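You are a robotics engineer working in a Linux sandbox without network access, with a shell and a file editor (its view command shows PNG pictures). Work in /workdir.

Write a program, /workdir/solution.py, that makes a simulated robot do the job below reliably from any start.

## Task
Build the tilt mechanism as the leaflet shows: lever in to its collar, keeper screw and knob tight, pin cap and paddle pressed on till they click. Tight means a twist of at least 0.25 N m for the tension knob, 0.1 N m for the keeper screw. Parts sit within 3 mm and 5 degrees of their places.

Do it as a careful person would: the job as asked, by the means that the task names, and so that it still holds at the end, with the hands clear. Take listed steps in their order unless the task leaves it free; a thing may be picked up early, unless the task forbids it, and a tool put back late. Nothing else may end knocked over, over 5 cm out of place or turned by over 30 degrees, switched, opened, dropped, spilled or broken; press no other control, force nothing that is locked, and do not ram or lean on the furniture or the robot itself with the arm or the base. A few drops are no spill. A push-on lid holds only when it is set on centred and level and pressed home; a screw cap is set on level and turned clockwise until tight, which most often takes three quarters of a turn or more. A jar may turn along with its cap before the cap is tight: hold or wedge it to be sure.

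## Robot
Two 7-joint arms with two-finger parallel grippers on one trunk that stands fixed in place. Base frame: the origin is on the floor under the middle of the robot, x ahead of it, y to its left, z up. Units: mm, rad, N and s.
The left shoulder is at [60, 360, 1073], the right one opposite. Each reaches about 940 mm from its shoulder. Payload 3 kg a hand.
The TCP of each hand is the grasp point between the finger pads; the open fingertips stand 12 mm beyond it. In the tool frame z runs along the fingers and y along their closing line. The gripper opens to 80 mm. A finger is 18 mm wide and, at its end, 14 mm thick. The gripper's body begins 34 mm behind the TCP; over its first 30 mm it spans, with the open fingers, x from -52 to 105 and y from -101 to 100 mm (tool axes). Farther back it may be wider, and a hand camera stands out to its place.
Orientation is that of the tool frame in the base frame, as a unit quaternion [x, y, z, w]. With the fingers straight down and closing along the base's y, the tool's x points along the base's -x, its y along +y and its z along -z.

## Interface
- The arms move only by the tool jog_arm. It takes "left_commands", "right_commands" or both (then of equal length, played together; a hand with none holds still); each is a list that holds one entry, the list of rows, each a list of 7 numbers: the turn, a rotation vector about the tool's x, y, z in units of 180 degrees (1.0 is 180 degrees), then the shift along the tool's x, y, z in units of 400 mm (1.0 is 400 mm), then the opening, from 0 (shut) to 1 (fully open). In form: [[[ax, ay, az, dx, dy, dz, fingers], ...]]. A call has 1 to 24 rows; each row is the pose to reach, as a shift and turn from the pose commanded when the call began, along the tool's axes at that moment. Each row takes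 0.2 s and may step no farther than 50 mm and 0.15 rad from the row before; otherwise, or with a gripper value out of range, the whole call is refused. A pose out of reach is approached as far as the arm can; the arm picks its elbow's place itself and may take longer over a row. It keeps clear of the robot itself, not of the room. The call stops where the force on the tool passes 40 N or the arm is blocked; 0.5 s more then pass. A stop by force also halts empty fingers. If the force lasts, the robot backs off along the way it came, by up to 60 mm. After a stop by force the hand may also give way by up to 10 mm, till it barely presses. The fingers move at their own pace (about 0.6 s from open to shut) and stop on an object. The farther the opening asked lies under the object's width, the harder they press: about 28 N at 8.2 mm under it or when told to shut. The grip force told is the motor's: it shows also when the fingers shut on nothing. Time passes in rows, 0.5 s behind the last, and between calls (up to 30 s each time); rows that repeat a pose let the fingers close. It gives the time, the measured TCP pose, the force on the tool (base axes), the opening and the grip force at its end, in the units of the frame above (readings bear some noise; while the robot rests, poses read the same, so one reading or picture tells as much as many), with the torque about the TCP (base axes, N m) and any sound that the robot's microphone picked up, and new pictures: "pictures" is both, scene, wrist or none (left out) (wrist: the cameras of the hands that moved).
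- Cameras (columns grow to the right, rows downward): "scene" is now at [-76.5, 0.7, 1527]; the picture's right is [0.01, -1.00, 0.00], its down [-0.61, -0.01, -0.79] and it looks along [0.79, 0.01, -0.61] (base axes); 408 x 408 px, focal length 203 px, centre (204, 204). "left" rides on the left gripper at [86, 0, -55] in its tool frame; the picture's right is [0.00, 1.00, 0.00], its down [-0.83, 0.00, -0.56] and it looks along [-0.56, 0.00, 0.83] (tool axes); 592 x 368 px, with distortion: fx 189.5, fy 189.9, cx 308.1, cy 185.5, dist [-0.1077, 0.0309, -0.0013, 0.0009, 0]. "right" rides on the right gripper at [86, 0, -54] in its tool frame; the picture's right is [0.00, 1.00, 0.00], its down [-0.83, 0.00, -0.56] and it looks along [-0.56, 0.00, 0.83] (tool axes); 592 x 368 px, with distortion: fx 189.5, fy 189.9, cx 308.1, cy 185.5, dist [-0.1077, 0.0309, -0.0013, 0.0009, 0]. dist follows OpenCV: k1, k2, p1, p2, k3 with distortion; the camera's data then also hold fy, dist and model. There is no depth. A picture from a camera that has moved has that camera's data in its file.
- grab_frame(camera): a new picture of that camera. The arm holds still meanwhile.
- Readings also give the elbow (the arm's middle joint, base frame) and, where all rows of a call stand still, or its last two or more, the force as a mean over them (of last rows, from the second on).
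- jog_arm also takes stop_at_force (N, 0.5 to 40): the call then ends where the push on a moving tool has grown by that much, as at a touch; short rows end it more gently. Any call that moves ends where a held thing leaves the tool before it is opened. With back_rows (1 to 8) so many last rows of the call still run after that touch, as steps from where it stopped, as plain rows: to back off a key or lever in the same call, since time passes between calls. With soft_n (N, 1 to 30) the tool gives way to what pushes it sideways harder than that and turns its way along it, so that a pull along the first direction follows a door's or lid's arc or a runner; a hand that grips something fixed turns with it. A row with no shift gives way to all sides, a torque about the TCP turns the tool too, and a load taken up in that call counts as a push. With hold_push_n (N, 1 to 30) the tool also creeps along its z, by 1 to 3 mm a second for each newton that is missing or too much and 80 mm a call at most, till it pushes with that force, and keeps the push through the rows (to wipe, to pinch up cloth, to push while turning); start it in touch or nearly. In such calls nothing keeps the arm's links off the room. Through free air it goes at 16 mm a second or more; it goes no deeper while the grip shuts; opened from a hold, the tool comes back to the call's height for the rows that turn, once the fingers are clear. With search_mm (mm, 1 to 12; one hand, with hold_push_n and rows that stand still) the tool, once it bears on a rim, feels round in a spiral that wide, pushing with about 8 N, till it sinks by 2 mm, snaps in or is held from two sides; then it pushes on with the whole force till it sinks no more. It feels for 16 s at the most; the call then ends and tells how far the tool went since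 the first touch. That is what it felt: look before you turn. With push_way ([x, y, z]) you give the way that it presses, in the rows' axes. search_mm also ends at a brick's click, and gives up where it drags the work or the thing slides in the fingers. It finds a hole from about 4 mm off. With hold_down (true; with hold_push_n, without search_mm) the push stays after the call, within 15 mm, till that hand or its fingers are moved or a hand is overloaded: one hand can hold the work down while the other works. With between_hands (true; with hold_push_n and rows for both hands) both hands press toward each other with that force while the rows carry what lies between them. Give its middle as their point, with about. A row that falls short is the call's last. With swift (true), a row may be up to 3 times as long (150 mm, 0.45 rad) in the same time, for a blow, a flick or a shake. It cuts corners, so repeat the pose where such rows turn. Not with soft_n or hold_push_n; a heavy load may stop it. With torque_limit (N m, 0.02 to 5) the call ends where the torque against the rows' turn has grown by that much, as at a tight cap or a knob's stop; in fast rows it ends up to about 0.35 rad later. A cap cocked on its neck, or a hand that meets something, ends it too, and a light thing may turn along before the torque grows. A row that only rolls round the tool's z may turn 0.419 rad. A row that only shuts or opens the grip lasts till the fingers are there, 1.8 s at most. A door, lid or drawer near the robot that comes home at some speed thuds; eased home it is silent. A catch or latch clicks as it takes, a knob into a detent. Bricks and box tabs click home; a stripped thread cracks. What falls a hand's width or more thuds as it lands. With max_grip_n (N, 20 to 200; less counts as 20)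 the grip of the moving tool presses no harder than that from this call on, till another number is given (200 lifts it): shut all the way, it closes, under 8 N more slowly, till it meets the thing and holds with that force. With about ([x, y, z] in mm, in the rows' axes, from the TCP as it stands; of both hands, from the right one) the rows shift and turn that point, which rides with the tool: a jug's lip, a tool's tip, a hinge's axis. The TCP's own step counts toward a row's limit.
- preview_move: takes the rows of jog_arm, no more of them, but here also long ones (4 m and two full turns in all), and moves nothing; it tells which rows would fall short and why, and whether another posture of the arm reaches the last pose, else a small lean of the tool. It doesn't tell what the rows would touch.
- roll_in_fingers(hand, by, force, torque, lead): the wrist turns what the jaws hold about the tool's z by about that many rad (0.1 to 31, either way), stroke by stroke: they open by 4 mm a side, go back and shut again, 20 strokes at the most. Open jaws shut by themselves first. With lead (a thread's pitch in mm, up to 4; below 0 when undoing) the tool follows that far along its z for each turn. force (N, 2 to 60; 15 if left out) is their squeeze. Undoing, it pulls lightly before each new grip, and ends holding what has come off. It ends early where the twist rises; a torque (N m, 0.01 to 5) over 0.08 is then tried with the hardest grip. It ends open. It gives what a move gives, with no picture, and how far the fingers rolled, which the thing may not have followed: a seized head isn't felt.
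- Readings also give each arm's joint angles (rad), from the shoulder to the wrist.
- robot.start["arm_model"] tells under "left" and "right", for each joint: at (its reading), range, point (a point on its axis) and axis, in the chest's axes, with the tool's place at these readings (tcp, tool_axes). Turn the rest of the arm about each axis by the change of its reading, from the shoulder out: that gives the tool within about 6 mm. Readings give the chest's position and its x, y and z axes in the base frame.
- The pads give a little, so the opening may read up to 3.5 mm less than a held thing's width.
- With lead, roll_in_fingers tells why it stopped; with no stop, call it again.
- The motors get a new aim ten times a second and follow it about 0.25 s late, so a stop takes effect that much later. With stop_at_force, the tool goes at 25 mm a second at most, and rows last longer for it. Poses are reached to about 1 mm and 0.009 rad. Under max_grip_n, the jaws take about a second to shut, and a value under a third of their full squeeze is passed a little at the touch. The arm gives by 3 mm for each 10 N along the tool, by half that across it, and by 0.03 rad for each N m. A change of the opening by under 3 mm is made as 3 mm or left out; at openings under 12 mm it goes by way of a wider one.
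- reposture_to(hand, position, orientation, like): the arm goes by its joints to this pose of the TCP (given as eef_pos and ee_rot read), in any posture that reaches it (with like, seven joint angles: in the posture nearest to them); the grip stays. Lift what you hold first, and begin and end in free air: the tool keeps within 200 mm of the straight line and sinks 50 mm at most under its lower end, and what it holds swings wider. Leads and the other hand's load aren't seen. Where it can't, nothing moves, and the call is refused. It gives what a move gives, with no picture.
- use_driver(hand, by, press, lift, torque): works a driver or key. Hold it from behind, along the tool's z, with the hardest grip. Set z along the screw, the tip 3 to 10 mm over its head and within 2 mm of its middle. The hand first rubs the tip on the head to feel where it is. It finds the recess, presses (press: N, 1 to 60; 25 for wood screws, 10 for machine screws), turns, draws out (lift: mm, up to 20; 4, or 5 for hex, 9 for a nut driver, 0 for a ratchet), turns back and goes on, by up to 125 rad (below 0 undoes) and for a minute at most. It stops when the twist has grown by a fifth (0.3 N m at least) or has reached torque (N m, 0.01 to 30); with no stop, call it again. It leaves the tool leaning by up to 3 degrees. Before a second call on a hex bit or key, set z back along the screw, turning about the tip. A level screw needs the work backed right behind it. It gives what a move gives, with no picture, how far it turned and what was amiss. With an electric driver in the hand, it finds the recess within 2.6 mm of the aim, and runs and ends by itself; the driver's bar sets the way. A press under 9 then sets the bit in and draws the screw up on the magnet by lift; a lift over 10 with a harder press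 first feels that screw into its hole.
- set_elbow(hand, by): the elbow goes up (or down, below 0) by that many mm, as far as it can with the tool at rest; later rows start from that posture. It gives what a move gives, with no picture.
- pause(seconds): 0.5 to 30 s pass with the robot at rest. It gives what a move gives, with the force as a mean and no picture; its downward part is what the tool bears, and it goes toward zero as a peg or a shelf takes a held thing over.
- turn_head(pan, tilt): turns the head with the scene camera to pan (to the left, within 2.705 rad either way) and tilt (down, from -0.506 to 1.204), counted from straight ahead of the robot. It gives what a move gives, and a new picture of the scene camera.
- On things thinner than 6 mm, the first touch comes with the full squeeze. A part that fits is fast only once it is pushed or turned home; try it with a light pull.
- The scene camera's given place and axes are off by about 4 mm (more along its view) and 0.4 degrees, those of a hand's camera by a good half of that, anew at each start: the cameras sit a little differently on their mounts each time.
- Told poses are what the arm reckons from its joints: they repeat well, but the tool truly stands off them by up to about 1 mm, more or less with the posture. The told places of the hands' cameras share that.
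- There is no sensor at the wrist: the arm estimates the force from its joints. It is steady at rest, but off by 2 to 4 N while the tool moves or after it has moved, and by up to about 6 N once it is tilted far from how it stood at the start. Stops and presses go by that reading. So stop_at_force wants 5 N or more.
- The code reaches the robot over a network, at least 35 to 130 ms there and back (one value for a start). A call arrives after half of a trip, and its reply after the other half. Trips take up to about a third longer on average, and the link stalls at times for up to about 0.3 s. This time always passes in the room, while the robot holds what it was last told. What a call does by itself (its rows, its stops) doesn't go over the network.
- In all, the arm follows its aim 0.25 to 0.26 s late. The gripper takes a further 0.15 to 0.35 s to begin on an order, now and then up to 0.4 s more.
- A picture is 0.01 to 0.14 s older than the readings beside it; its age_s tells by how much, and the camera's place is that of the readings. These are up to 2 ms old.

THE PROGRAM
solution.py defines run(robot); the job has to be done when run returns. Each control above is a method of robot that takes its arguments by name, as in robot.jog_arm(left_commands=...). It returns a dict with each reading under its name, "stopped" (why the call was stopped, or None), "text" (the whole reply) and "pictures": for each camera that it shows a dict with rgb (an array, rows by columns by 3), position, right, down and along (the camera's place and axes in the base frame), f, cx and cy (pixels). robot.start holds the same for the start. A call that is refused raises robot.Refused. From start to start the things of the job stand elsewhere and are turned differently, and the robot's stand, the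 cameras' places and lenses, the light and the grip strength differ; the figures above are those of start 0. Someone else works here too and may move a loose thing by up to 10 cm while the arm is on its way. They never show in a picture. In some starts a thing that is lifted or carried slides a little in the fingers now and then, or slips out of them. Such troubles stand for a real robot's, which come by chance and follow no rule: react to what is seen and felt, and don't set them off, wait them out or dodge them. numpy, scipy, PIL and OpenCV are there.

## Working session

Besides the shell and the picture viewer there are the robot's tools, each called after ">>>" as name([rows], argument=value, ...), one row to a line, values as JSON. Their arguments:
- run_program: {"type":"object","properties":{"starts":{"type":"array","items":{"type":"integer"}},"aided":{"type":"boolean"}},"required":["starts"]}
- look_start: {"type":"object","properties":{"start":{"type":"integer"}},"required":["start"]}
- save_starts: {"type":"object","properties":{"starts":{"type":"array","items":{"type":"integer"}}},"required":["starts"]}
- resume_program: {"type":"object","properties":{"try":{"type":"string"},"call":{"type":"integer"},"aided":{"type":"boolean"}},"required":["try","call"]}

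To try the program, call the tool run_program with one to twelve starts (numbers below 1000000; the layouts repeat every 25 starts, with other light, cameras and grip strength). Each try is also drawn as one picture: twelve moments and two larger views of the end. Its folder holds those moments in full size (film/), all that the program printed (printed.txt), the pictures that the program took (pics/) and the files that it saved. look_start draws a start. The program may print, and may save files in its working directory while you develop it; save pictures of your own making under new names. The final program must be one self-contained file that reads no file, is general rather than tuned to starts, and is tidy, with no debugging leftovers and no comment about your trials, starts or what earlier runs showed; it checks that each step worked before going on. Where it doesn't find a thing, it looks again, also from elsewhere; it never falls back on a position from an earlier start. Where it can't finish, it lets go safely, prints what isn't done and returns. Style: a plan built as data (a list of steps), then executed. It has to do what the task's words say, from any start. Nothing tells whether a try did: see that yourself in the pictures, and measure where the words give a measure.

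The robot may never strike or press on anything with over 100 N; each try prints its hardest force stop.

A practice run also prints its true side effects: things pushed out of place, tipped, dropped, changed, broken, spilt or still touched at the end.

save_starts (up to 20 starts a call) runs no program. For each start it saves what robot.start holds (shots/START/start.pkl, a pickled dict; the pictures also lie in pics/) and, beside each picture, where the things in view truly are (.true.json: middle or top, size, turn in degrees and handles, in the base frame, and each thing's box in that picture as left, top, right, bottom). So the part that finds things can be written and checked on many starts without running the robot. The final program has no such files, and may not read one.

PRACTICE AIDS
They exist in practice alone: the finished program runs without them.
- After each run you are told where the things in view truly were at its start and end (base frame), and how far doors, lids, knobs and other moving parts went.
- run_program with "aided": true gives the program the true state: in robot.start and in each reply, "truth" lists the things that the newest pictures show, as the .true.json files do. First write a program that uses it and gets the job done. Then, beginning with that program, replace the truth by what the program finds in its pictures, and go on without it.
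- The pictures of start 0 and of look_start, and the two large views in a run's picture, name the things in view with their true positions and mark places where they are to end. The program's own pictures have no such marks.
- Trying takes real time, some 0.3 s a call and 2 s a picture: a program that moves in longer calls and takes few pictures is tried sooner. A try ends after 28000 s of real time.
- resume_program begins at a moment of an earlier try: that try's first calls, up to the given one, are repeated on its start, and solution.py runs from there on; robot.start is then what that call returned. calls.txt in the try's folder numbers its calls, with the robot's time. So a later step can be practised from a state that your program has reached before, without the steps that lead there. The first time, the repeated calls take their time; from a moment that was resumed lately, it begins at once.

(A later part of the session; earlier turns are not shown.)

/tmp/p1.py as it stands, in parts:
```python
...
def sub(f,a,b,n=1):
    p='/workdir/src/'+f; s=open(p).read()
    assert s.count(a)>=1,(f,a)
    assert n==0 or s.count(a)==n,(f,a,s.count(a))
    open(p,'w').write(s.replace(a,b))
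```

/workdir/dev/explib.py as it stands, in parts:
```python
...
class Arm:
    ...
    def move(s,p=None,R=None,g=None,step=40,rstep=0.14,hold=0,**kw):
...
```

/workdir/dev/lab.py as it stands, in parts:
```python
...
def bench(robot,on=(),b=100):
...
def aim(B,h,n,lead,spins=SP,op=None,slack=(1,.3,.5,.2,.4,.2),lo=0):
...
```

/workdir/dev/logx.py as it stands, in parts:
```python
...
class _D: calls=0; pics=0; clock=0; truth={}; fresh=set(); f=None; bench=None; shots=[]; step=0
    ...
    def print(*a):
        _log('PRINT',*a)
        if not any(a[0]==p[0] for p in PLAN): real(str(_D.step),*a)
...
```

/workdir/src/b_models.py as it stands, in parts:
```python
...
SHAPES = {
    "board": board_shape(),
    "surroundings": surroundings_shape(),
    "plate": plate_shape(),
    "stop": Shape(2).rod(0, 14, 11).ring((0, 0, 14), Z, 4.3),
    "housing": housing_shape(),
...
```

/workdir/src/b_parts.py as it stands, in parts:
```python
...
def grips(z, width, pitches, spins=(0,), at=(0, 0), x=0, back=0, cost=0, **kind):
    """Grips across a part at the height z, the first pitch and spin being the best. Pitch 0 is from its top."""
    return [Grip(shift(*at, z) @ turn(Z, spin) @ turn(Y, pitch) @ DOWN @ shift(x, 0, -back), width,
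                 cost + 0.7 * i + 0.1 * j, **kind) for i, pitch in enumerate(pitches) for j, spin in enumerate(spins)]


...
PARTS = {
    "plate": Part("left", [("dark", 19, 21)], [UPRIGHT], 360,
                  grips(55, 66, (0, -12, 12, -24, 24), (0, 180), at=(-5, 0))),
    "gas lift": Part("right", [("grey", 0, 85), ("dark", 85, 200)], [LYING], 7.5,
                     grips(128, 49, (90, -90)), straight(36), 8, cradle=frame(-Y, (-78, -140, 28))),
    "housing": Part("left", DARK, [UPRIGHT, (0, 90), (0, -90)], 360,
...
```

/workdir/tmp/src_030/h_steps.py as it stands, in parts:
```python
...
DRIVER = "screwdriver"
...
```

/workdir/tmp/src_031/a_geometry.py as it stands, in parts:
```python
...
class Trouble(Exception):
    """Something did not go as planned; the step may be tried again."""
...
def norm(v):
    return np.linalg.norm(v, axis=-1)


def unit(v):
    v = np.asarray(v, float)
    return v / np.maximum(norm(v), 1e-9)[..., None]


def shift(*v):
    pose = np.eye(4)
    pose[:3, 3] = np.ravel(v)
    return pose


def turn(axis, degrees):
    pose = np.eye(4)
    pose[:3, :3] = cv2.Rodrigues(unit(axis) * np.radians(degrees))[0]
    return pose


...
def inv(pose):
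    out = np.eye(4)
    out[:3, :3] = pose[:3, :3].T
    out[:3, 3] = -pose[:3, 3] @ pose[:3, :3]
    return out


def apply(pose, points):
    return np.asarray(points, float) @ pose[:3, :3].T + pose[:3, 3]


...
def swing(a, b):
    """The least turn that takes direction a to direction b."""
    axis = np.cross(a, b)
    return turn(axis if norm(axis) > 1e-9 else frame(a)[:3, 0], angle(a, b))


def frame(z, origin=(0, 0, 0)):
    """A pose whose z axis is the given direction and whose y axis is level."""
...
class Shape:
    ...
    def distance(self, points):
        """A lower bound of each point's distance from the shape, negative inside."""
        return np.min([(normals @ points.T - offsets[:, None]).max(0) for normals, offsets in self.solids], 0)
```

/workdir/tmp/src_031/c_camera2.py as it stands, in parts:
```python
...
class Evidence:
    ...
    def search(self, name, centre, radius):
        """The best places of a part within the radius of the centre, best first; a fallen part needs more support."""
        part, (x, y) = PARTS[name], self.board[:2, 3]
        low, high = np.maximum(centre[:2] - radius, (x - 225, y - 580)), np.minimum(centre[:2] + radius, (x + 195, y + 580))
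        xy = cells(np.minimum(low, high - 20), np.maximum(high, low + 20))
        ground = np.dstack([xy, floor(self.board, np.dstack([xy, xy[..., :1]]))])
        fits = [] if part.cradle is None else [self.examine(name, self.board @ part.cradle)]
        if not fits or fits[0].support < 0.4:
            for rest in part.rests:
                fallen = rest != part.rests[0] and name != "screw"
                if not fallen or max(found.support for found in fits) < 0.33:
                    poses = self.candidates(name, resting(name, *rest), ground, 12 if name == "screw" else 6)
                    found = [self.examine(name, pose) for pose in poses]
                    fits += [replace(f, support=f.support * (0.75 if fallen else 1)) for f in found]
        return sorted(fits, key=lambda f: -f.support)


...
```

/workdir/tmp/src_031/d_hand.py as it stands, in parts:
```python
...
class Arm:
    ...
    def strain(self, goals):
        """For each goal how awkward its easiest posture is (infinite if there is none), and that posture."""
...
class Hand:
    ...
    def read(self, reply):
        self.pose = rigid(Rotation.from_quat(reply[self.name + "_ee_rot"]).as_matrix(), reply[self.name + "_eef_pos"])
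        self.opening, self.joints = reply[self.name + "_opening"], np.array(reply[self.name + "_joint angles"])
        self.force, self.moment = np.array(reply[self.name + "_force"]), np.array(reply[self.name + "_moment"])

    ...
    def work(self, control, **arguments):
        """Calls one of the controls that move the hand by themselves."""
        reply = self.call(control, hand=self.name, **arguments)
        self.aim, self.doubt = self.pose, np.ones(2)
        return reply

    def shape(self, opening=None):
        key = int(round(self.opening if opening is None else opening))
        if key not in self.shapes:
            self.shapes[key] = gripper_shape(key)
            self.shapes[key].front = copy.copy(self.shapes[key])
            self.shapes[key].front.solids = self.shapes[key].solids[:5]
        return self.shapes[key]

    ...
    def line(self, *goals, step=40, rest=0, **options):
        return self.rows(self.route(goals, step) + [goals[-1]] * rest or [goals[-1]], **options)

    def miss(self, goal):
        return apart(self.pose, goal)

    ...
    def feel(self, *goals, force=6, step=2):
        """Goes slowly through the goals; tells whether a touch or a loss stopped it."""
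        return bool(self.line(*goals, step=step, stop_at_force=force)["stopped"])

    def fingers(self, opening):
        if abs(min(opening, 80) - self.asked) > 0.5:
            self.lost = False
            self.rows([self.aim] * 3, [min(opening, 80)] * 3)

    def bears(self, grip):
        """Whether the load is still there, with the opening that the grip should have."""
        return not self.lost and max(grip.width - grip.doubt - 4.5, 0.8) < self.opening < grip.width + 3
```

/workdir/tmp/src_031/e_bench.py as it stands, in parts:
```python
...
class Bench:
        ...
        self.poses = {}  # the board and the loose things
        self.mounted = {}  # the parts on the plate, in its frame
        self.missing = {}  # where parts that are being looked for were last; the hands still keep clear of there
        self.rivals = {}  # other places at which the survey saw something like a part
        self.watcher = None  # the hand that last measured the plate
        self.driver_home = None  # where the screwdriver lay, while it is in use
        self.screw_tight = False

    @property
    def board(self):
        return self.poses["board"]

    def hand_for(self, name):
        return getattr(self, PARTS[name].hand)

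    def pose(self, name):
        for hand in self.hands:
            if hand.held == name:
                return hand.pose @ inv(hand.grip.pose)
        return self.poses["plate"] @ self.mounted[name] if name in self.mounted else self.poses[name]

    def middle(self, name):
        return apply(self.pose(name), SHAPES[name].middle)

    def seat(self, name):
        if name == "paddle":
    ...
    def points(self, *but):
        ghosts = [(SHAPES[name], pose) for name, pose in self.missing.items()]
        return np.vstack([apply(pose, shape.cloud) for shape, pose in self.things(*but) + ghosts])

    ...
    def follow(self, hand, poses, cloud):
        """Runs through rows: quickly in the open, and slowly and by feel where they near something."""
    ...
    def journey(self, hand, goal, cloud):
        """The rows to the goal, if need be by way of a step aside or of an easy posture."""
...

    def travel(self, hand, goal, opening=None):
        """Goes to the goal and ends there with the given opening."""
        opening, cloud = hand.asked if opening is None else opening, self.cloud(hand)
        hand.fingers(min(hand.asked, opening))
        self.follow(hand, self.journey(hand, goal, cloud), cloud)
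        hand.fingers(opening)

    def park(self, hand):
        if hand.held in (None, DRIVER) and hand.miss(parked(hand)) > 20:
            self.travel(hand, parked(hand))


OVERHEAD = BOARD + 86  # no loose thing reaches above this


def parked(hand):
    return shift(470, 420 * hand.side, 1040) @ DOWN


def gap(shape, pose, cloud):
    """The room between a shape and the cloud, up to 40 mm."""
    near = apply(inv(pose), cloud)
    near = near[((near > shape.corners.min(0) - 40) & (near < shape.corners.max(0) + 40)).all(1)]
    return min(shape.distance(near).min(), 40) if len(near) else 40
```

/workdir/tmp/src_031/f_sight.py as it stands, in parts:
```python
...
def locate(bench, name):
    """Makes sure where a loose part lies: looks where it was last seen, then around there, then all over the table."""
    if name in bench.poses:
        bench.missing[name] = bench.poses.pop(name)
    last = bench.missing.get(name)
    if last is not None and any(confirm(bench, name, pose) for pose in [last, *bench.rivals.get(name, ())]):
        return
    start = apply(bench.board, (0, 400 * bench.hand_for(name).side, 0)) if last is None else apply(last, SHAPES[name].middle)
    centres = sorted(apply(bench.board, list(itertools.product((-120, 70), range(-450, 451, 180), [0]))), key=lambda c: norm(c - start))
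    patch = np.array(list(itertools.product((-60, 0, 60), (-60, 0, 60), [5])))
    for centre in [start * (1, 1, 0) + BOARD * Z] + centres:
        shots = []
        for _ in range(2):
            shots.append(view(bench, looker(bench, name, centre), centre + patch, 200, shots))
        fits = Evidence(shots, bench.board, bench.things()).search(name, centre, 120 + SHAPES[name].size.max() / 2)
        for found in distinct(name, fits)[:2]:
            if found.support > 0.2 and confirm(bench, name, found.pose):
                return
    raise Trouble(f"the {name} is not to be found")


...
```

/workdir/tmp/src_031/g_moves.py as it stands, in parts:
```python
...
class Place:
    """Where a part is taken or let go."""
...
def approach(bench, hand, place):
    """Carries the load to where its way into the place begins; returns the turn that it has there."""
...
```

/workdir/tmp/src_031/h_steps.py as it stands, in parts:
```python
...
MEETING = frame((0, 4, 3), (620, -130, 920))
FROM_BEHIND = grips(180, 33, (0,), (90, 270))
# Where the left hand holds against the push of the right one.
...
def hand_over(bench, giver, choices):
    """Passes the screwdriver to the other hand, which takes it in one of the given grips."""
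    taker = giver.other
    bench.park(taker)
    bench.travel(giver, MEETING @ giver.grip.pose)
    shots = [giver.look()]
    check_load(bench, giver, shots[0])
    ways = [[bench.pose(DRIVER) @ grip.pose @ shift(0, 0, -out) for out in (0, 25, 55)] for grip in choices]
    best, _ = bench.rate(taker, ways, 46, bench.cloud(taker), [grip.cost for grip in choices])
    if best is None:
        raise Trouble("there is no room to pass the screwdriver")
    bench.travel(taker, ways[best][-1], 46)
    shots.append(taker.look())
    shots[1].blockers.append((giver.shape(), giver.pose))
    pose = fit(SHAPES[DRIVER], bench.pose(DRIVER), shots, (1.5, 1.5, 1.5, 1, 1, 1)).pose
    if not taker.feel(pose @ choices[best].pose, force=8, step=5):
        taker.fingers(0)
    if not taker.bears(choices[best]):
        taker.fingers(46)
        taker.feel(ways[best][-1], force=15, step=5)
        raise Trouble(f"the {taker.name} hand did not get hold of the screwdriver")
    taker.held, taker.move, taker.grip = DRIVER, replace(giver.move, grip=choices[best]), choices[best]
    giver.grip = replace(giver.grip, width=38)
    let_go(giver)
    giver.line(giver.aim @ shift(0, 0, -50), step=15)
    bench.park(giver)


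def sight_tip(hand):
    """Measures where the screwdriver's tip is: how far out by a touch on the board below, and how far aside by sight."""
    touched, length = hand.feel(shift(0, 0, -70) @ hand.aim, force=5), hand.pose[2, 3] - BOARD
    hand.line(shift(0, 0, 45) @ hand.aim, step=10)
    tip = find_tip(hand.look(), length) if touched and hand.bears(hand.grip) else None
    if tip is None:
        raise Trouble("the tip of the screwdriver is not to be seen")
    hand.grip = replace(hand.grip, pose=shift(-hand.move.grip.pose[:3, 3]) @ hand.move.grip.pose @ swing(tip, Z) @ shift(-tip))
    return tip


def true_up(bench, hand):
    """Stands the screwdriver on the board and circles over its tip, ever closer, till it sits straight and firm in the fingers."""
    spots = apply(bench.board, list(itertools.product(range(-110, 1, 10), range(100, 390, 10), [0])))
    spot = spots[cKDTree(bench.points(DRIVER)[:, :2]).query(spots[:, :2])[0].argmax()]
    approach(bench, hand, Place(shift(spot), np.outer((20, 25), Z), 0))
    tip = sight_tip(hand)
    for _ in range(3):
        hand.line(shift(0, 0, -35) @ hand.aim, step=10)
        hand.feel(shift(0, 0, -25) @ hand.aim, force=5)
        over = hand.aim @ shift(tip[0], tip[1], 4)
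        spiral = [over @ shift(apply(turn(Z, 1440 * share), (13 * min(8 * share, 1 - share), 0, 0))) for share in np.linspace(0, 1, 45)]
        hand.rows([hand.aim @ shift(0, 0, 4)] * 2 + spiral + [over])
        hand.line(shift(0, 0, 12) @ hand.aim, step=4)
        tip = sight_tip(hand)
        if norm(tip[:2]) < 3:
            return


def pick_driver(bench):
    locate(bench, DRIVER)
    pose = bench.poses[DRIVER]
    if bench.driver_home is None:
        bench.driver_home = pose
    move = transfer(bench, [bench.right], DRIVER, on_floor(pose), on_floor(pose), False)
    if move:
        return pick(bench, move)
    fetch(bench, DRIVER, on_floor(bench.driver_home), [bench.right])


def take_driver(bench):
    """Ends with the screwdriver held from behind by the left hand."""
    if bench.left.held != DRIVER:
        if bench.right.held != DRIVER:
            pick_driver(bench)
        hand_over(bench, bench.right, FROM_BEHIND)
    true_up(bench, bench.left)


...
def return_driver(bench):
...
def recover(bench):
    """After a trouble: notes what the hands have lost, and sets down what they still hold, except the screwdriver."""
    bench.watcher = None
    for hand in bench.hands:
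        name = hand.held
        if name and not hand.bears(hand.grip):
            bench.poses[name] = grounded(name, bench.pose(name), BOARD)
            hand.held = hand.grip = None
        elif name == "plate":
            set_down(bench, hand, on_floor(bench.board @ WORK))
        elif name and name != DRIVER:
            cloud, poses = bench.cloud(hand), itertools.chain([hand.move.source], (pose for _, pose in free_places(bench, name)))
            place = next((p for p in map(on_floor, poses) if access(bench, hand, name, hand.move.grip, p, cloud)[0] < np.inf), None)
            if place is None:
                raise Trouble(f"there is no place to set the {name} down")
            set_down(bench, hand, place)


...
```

```bash
cd /workdir; cat > /tmp/e1.py <<'E'
exec(open('/tmp/p1.py').read())
# driver
sub('h_steps.py','''    if not taker.feel(pose @ choices[best].pose, force=8, step=5):
        taker.fingers(0)
    if not taker.bears(choices[best]):
        taker.fingers(46)
        taker.feel(ways[best][-1], force=15, step=5)
        raise Trouble(f"the {taker.name} hand did not get hold of the screwdriver")
    taker.held, taker.move, taker.grip = DRIVER, replace(giver.move, grip=choices[best]), choices[best]
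''','''    for roll in (0, 7.5, -7.5, 15, -15, 0):  # the opening tells when the pads lie on the flats of the handle
        grip = replace(choices[best], pose=turn(Z, roll) @ choices[best].pose)
        taker.fingers(46)
        if not taker.feel(pose @ grip.pose, force=8, step=5):
            taker.fingers(0)
        if not grip.width + 0.6 < taker.opening < 38:
            break
    if not taker.bears(grip):
        taker.fingers(46)
        taker.feel(ways[best][-1], force=15, step=5)
        raise Trouble(f"the {taker.name} hand did not get hold of the screwdriver")
    taker.held, taker.move, taker.grip = DRIVER, replace(giver.move, grip=grip), grip
''')
sub('h_steps.py','FROM_BEHIND = grips(180, 33, (0,), (90, 270))','FROM_BEHIND = grips(180, 29.2, (0,), (90, 270))')
s=open('/workdir/src/h_steps.py').read()
a=s.index('def true_up'); b=s.index('def pick_driver')
s=s[:a]+'''def true_up(bench, hand):
    """Finds the screwdriver's tip; if it points far aside, stands it on the board and brings the hand over it."""
    spots = apply(bench.board, list(itertools.product(range(-110, 1, 10), range(100, 390, 10), [0])))
    spot = spots[cKDTree(bench.points(DRIVER)[:, :2]).query(spots[:, :2])[0].argmax()]
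    approach(bench, hand, Place(shift(spot), np.outer((20, 25), Z), 0))
    tip = sight_tip(hand)
    for _ in range(2):
        if tip is not None and norm(tip[:2]) > 7.5:
            hand.line(shift(0, 0, -35) @ hand.aim, step=10)
            hand.feel(shift(0, 0, -25) @ hand.aim, force=5)
            hand.line(hand.aim @ shift(tip[0], tip[1], 2), step=1.5)
            hand.line(shift(0, 0, 12) @ hand.aim, step=4)
            tip = sight_tip(hand)
    return tip is not None and norm(tip[:2]) < 12


'''+s[b:]
open('/workdir/src/h_steps.py','w').write(s)
sub('h_steps.py','''    if tip is None:
        raise Trouble("the tip of the screwdriver is not to be seen")
    hand.grip = replace(hand.grip, pose=shift(-hand.move.grip.pose[:3, 3]) @ hand.move.grip.pose @ swing(tip, Z) @ shift(-tip))
    return tip''','''    if tip is not None:
        hand.grip = replace(hand.grip, pose=shift(-hand.move.grip.pose[:3, 3]) @ hand.move.grip.pose @ swing(tip, Z) @ shift(-tip))
    return tip''')
sub('h_steps.py','''        hand_over(bench, bench.right, FROM_BEHIND)
    true_up(bench, bench.left)
''','''        lay = bench.right.move.source
        flats = inv(lay) @ frame(lay[:3, 2], lay[:3, 3])
        hand_over(bench, bench.right, [replace(grip, pose=flats @ grip.pose) for grip in FROM_BEHIND])
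    if not true_up(bench, bench.left):
        if bench.left.bears(bench.left.grip):
            return_driver(bench)
        raise Trouble("the screwdriver does not sit straight in the left hand")
''')
# posture
sub('e_bench.py','''    def travel(self, hand, goal, opening=None):
        """Goes to the goal and ends there with the given opening."""
        opening, cloud = hand.asked if opening is None else opening, self.cloud(hand)
        hand.fingers(min(hand.asked, opening))
        self.follow(hand, self.journey(hand, goal, cloud), cloud)
        hand.fingers(opening)

    def park(self, hand):
        if hand.held in (None, DRIVER) and hand.miss(parked(hand)) > 20:
            self.travel(hand, parked(hand))
''','''    def travel(self, hand, goal, opening=None):
        """Goes to the goal and ends there with the given opening."""
        if hand.drift > 1.3 and not hand.held:
            self.park(hand)
        opening, cloud = hand.asked if opening is None else opening, self.cloud(hand)
        hand.fingers(min(hand.asked, opening))
        self.follow(hand, self.journey(hand, goal, cloud), cloud)
        hand.fingers(opening)

    def park(self, hand):
        if hand.held in (None, DRIVER):
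            if hand.miss(parked(hand)) > 20:
                cloud = self.cloud(hand)
                self.follow(hand, self.journey(hand, parked(hand), cloud), cloud)
            if hand.drift > 0.45:
                hand.reposture(parked(hand))

    def unwind(self, hand):
        """Gets an arm out of a posture from which it finds no way: straight up, then by its joints to where it parks."""
        height = self.points(hand.held, "surroundings")[:, 2].max() + 170
        hand.feel(shift(0, 0, max(height - hand.aim[2, 3], 0)) @ hand.aim, force=12, step=5)
        if hand.pose[2, 3] > height - 30:
            hand.reposture(shift(0, 0, max(height - parked(hand)[2, 3], 0)) @ parked(hand))
''')
sub('d_hand.py','''    def shape(self, opening=None):''','''    @property
    def drift(self):
        """How far the upper arm has wandered round its own axis."""
        return abs(self.joints[2])

    def reposture(self, goal):
        self.work("reposture_to", position=goal[:3, 3].tolist(), like=self.arm.strain([goal])[1][0].tolist(),
                  orientation=Rotation.from_matrix(goal[:3, :3]).as_quat().tolist())

    def shape(self, opening=None):''')
sub('h_steps.py','''    bench.watcher = None
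    for hand in bench.hands:
        name = hand.held
''','''    bench.watcher = None
    for hand in bench.hands:
        name = hand.held
        if hand.drift > 1.7 and name != "plate":
            bench.unwind(hand)
''')
# search area
sub('c_camera2.py','np.minimum(centre[:2] + radius, (x + 195, y + 580))','np.minimum(centre[:2] + radius, (x + 195, y + 800))')
sub('f_sight.py','range(-450, 451, 180)','range(-450, 631, 180)')
E
python3 /tmp/e1.py; cat dev/dry.py | head -120; cat dev/base.py; cat dev/ls.py
```

```text
"""dry run with an ideal robot and ideal sight: python3 dev/dry.py [-v] STARTS"""
exec(open('/workdir/dev/base.py').read())
V='-v' in sys.argv; SEED=int(os.environ.get('SEED',0))
class Mock:
    class Refused(Exception): pass
    def __init__(s,st):
        s.start=pickle.load(open(f'/workdir/shots/{st}/start.pkl','rb')); s.h={n:Hand(s,n) for n in('left','right')}
        s.t=s.n=s.pics=0; s.width={'left':0,'right':0}; s.both=0; s.drove=0; s.short=0
    def reply(s,stopped=None,text='',**more):
        r={'stopped':stopped,'text':text,'clock':s.t,'pictures':{},**more}; s.n+=1
        for n,h in s.h.items():
            r.update({n+'_eef_pos':h.pose[:3,3],n+'_ee_rot':Rotation.from_matrix(h.pose[:3,:3]).as_quat(),n+'_opening':h.opening,n+'_joint angles':h.joints,n+'_force':[0,0,0],n+'_moment':[0,0,0],n+'_grasp_force':0})
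        return r
    def jog_arm(s,left_commands=None,right_commands=None,**o):
        stopped=None; text=''
        for n,c in (('left',left_commands),('right',right_commands)):
            if not c: continue
            h=s.h[n]; base=last=h.pose; assert 1<=len(c[0])<=24; rows=c[0]
            if o.get('stop_at_force')==5 and h.opening<1: rows=rows[:5]; stopped='row %d touch'%len(rows)
            for k,row in enumerate(rows):
                row=np.array(row); p=base@twist(np.r_[row[3:6]*400,row[:3]*180])
                if n=='left' and o.get('stop_at_force')==5 and 32<h.opening<34 and s.B.left.held==DRIVER and p[2,3]-180<(810 if s.drove and norm(p[:2,3]-s.B.pose('screw')[:2,3])<20 else 749): stopped='row %d touch'%(k+1); break
                d=inv(last)@p; rv=rotvec(d)
                assert norm(d[:3,3])<=50.01 and norm(rv)<=8.59,(d,rv)
                s.t+=max(.2,norm(d[:3,3])/25) if 'stop_at_force' in o else .2
                q,ok=h.arm.solve(p[None],h.joints); h.joints=q[0]; last=p; h.pose=p if ok[0] else h.arm.forward(q)[0][0]; s.short+=not ok[0]
                if V and not ok[0]: print('  short',n,p[:3,3].round(),p[:3,2].round(2).tolist(),q[0].round(2).tolist(),round(apart(p,h.pose),1),[f.name for f in __import__('traceback').extract_stack()][3:-3])
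            if row[6]*80>h.opening+1: s.width[n]=s.width[n] if h.opening<1 else 0
            h.opening=max(row[6]*80,s.width[n])
        if left_commands and right_commands:
            s.both+=1; text='heard: snap' if s.both%4==3 else ''
        s.t+=.6; return s.reply(stopped,text)
    def grab_frame(s,camera):
        r=s.reply(); p=dict(s.start['pictures'][camera]); s.pics+=1
        c=s.h[camera].pose@s.h[camera].lens; p.update(position=c[:3,3],right=c[:3,0],down=c[:3,1],along=c[:3,2])
        r['pictures']={camera:p}; return r
    def roll_in_fingers(s,hand,**a):
        h=s.h[hand]; h.pose=h.pose@shift(0,0,7); s.t+=170; return s.reply('the twist rose',**{'fingers rolled':41})
    def use_driver(s,hand,**a):
        h=s.h[hand]; h.pose=h.pose@shift(0,0,8); s.drove=1; s.t+=145; return s.reply('the twist has grown',turned=38)
def fit(shape,pose,*a,**k): return Fit(pose,.7,200)
class Evidence:
    def __init__(s,*a): pass
    def weigh(s,n,f): return f
    def refit(s,n,p): return Fit(p,.7,200)
    def examine(s,n,p):
        if n=='screw' and -.6<p[2,2]<0: p=shift(*apply(p,SHAPES[n].middle)[:2],float(floor(BOARDPOSE,p[:3,3])))@turn(Z,np.degrees(np.arctan2(p[1,2],p[0,2])))@resting(n,14,0)
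        return Fit(p,.7,200)
    def search(s,*a): return []
calibrate=lambda h,s,p=None:p
def survey(b): b.poses['plate']=shift(790-b.poses['plate'][0,3],0,0)@b.poses['plate']
find_tip=lambda s,l:l*Z
find_ring=lambda *a:(.3,np.zeros(3))
def dry(st):
    global pick,hand_over,BOARDPOSE
    M=Mock(st); B=M.B=Bench(M); log=[]; t0=time.time()
    B.poses=world(st,SEED); BOARDPOSE=B.board
    for h in B.hands: sethand(M.h[h.name],parked(h)); h.read(M.reply()); h.aim=h.pose
    _pick,_over=pick,hand_over
    def pick(b,m):
        i=PARTS[m.name].grips.index(m.grip)
        if V or i>1 or m.cost>6: log.append('%s:%s g%d c%.1f'%(m.name,m.hand.name[0],i,m.cost))
        f=m.hand.fingers
        def fingers(o):
            if o==PARTS[m.name].squeeze: M.width[m.hand.name]=m.grip.width
            f(o)
        m.hand.fingers=fingers
        try: _pick(b,m)
        finally: del m.hand.fingers
    def hand_over(b,g,c): M.width[g.other.name]=33; _over(b,g,c)
    try:
        for title,action,*a in PLAN[1:]:
            t1,c1=time.time(),M.t
            try: action(B,*a)
            except Trouble as e:
                log.append('FAIL %s: %s'%(title,e)); pickle.dump((B.poses,B.mounted,[(h.pose,h.joints,h.held,h.grip,h.opening) for h in B.hands]),open(f'/workdir/tmp/dryfail{st}.pkl','wb'))
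                if V: raise
                break
            if V: print('%-45s sim %4.0f cpu %4.1f'%(title,M.t-c1,time.time()-t1),log); log.clear()
    finally: pick,hand_over=_pick,_over
    print(st,'sim %.0f calls %d pics %d cpu %.0f short %d'%(M.t,M.n,M.pics,time.time()-t0,M.short),' | '.join(log),flush=True)
if __name__=='__main__':
    for st in [int(a) for a in sys.argv[1:] if a!='-v']: dry(st)
"""offline helpers: exec(open('dev/base.py').read())"""
import glob,json,pickle,os,re,time,sys
exec(''.join(open(f).read() for f in sorted(glob.glob('/workdir/src/*.py'))))
np.set_printoptions(precision=1,suppress=True,linewidth=170)
NAMES={'mechanism plate':'plate','rubber stop':'stop','rocker housing':'housing','pivot pin':'pin','tension spring':'spring','spring sleeve':'sleeve','spring washer':'washer','height lever':'lever','lever keeper':'keeper','short gas lift':'gas lift','pin cap':'cap','tension knob':'knob','height paddle':'paddle','cross screwdriver':'screwdriver','keeper screw':'screw'}
def offtruth(st):
    t={}
    for f in glob.glob(f'/workdir/shots/{st}/pics/*.true.json'):
        for x in json.load(open(f))['things']: t[NAMES.get(x['name'],x['name'])]=x
    for f in glob.glob(f'/workdir/runs/026_start{st}/survey.pkl'):
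        for d in pickle.load(open(f,'rb')):
            for x in d['truth'] or []: t[NAMES.get(x['name'],x['name'])]=x
    return t
def world(st,seed=0):
    t=offtruth(st); rng=np.random.default_rng(st+100*seed)
    board=shift(t['pin']['centre'][0]+134,t['pin']['centre'][1]-321,749)
    W={'board':board,'surroundings':board}
    for n,x in t.items():
        if n not in PARTS: continue
        c=np.array(x['centre'],float); fl=shift(c[0],c[1],float(floor(board,c)))
        if PARTS[n].cradle is not None: W[n]=board@PARTS[n].cradle
        elif n in('plate','housing'): W[n]=fl@turn(Z,x['yaw']+90)
        elif n=='keeper': W[n]=fl@turn(Z,x['yaw']-90)
        elif n=='paddle': W[n]=fl@turn(Z,x['yaw']-180)@resting(n,*LYING)
        elif n=='screw': W[n]=fl@turn(Z,rng.uniform(0,360))@resting(n,*(INVERTED if x['tilt']>150 else (14,0)))
        elif x['tilt']>5:
            out=unit([beyond(board,c+a)-beyond(board,c) for a in np.eye(3)])
            W[n]=shift(c)@turn(np.cross(Z,out),x['tilt'])@shift(-SHAPES[n].middle)
        else: W[n]=fl
    W['screwdriver']=board@shift(76,-250,0)@turn(Z,90)@resting('screwdriver',2.3,0)
    W.setdefault('screw',board@shift(38,-440,0)@turn(Z,rng.uniform(0,360))@resting("screw",14,0))
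    W.setdefault('washer',board@PARTS['washer'].cradle)
    return W
def sethand(h,p):
    h.pose=h.aim=p; h.joints=h.arm.strain([p])[1][0]
def offbench(st,on=(),seed=0):
    class Rb: start=pickle.load(open(f'/workdir/shots/{st}/start.pkl','rb'))
    B=Bench(Rb); B.poses=world(st,seed)
    if on: B.poses['plate']=B.board@WORK
    for n in on:
        if n!='plate': del B.poses[n]; B.mounted[n]=SEATS[n]
    for h in B.hands: sethand(h,parked(h))
    return B
def why(B,h,tool,op,*but):
    c,q=h.arm.strain([tool]); sh=h.shape(op)
    print('strain',c,q.round(2).tolist(),'wrist',h.arm.links(q)[0][-1],'floor %.1f'%B.headroom(sh,tool),
          {n:round(g,1) for n in [*B.poses,*B.mounted] if n not in but and (g:=gap(sh,tool,apply(B.pose(n),SHAPES[n].cloud)))<15})
"""exec(open('dev/ls.py').read()): L(run,call) -> Shot with .truth .state ; bench_at(run,call)"""
exec(open('/workdir/dev/base.py').read())
from PIL import Image
class FH:
    shapes={}; shape=Hand.shape
def L(run,call):
    d=pickle.load(open(f'/workdir/runs/{run}/shots/{call:04d}.pkl','rb'))
    hs=d['state']['hands'][d['hand']=='right']; h=FH(); h.name=d['hand']
    for k,v in hs.items(): setattr(h,k,v)
    pic=dict(d['pic']); pic['rgb']=cv2.imdecode(pic['rgb'],1)
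    s=Shot(pic,h); s.truth,s.fresh,s.state,s.no=d['truth'],d['fresh'],d['state'],call
    return s
def calls(run): return [int(f[-8:-4]) for f in sorted(glob.glob(f'/workdir/runs/{run}/shots/*.pkl'))]
def bench_at(run,call=None,step=None):
    class Rb: start=pickle.load(open(f'/workdir/runs/{run}/start.pkl','rb'))
    B=Bench(Rb); s=L(run,call).state if call else pickle.load(open(f'/workdir/runs/{run}/state{step:02d}.pkl','rb'))
    B.poses,B.mounted,B.missing,B.driver_home=s["poses"],s["mounted"],s.get("missing",{}),s["driver_home"]
    for h,d in zip(B.hands,s['hands']):
        for k in('mount','wood','held','barred','aim','asked','lens','pose','joints','opening'): setattr(h,k,d[k])
        h.grip=d['grip'] and Grip(**d['grip'])
    return B
def TC(s,n): return np.array(s.truth[n]['centre'],float)
exec(open('/workdir/dev/offshot.py').read().split('def overlay')[1].join(['def overlay','']))
_bench_at=bench_at
def bench_at(*a,**k):
    B=_bench_at(*a,**k)
    for n,p in B.poses.items(): B.poses[n]=rigid(p[:3,:3],p[:3,3])
    for n,p in B.mounted.items(): B.mounted[n]=rigid(p[:3,:3],p[:3,3])
    return B
```

```bash
cd /workdir; cat > dev/rests.py <<'E'
exec(open('/workdir/dev/base.py').read())
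from scipy.spatial import ConvexHull
def com(sh):
    lo,hi=sh.corners.min(0),sh.corners.max(0); p=np.random.default_rng(0).uniform(lo,hi,(100000,3)); return p[sh.distance(p)<0].mean(0)
def settle(c,up):
    # descend COM height over 'up' directions
    h=lambda u:-(c@u).min()
    step=.02
    for it in range(3000):
        t=unit(np.cross(up,np.random.normal(size=(12,3)))); cand=unit(up+step*t); hs=-(c@cand.T).min(0)
        if hs.min()<h(up)-1e-9: up=cand[hs.argmin()]
        else:
            step*=.7
            if step<1e-4: break
    return up
if __name__=='__main__':
  for n in ('housing','keeper','paddle','knob','screw','cap','lever','pin','gas lift'):
    sh=SHAPES[n]; C=com(sh); c=sh.corners-C; res={}
    for k in range(300):
        u=settle(c,unit(np.random.normal(size=3))); slope=np.degrees(np.arcsin(u[2])); spin=np.degrees(np.arctan2(u[1],-u[0])) if PARTS[n].spin>=180 and abs(slope)<88 else 0
        key=(int(round(slope/2)*2),int(round(spin/10)*10)%360); res[key]=res.get(key,0)+1
    print(n,'com',C,'cloud mean',sh.cloud.mean(0),sorted(((k,round(v/3)) for k,v in res.items() if v>2),key=lambda x:-x[1]))
E
OMP_NUM_THREADS=1 python3 dev/rests.py; grep -h -i "housing" runs/031_start3/log.txt | tail -3 | cut -c1-200
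```

```text
housing com [-30.6   0.   28.8] cloud mean [-13.5   0.   26.2] [((90, 0), 18), ((0, 90), 16), ((0, 270), 15), ((0, 180), 7), ((-38, 180), 5), ((-90, 0), 4), ((-50, 0), 3), ((-52, 10), 2), ((-52, 20), 1), ((-4, 270), 1), ((-52, 0), 1), ((-50, 30), 1), ((-8, 90), 1), ((-8, 270), 1)]
keeper com [-11.5  -0.   22.1] cloud mean [-7.2 -0.  18.7] [((0, 270), 28), ((0, 90), 28), ((0, 180), 8), ((-54, 0), 7), ((-90, 0), 6), ((90, 0), 5), ((56, 0), 4), ((0, 190), 2), ((0, 230), 2), ((0, 130), 1), ((0, 170), 1), ((0, 220), 1)]
paddle com [ 0.  -0.1 47.2] cloud mean [-0.  -0.1 38.7] [((0, 180), 37), ((0, 0), 34), ((0, 90), 7), ((-90, 0), 5), ((0, 270), 5), ((18, 90), 4), ((18, 270), 4)]
knob com [ 0.  -0.1 22.2] cloud mean [ 0.   0.  20.5] [((0, 0), 63), ((90, 0), 20), ((-90, 0), 17)]
screw com [-0.  -0.  10.2] cloud mean [0.  0.1 8.2] [((12, 0), 81), ((-90, 0), 9), ((-44, 0), 7), ((90, 0), 2)]
cap com [ 0.  -0.   8.2] cloud mean [-0.  -0.   8.9] [((0, 0), 67), ((90, 0), 15), ((-90, 0), 12), ((-42, 0), 6)]
lever com [ -0.   -0.  108.2] cloud mean [  0.    0.2 105.4] [((-2, 0), 100)]
pin com [ 0.  -0.  58.4] cloud mean [ 0.   0.1 52.6] [((4, 0), 99), ((-90, 0), 1)]
gas lift com [  0.1  -0.1 123.8] cloud mean [  0.    0.  102.8] [((0, 0), 98), ((-90, 0), 2)]
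 341  648.8 TROUBLE the housing is not to be found mount>bring>fetch>locate
 341  648.8 PRINT   trouble: the housing is not to be found
 342  653.3 PRINT Not done: lower the housing between the cheeks; push the pivot pin through; press the pin cap on; set the spring over the stud; set the sleeve over the spring; lay the washer on the 
```

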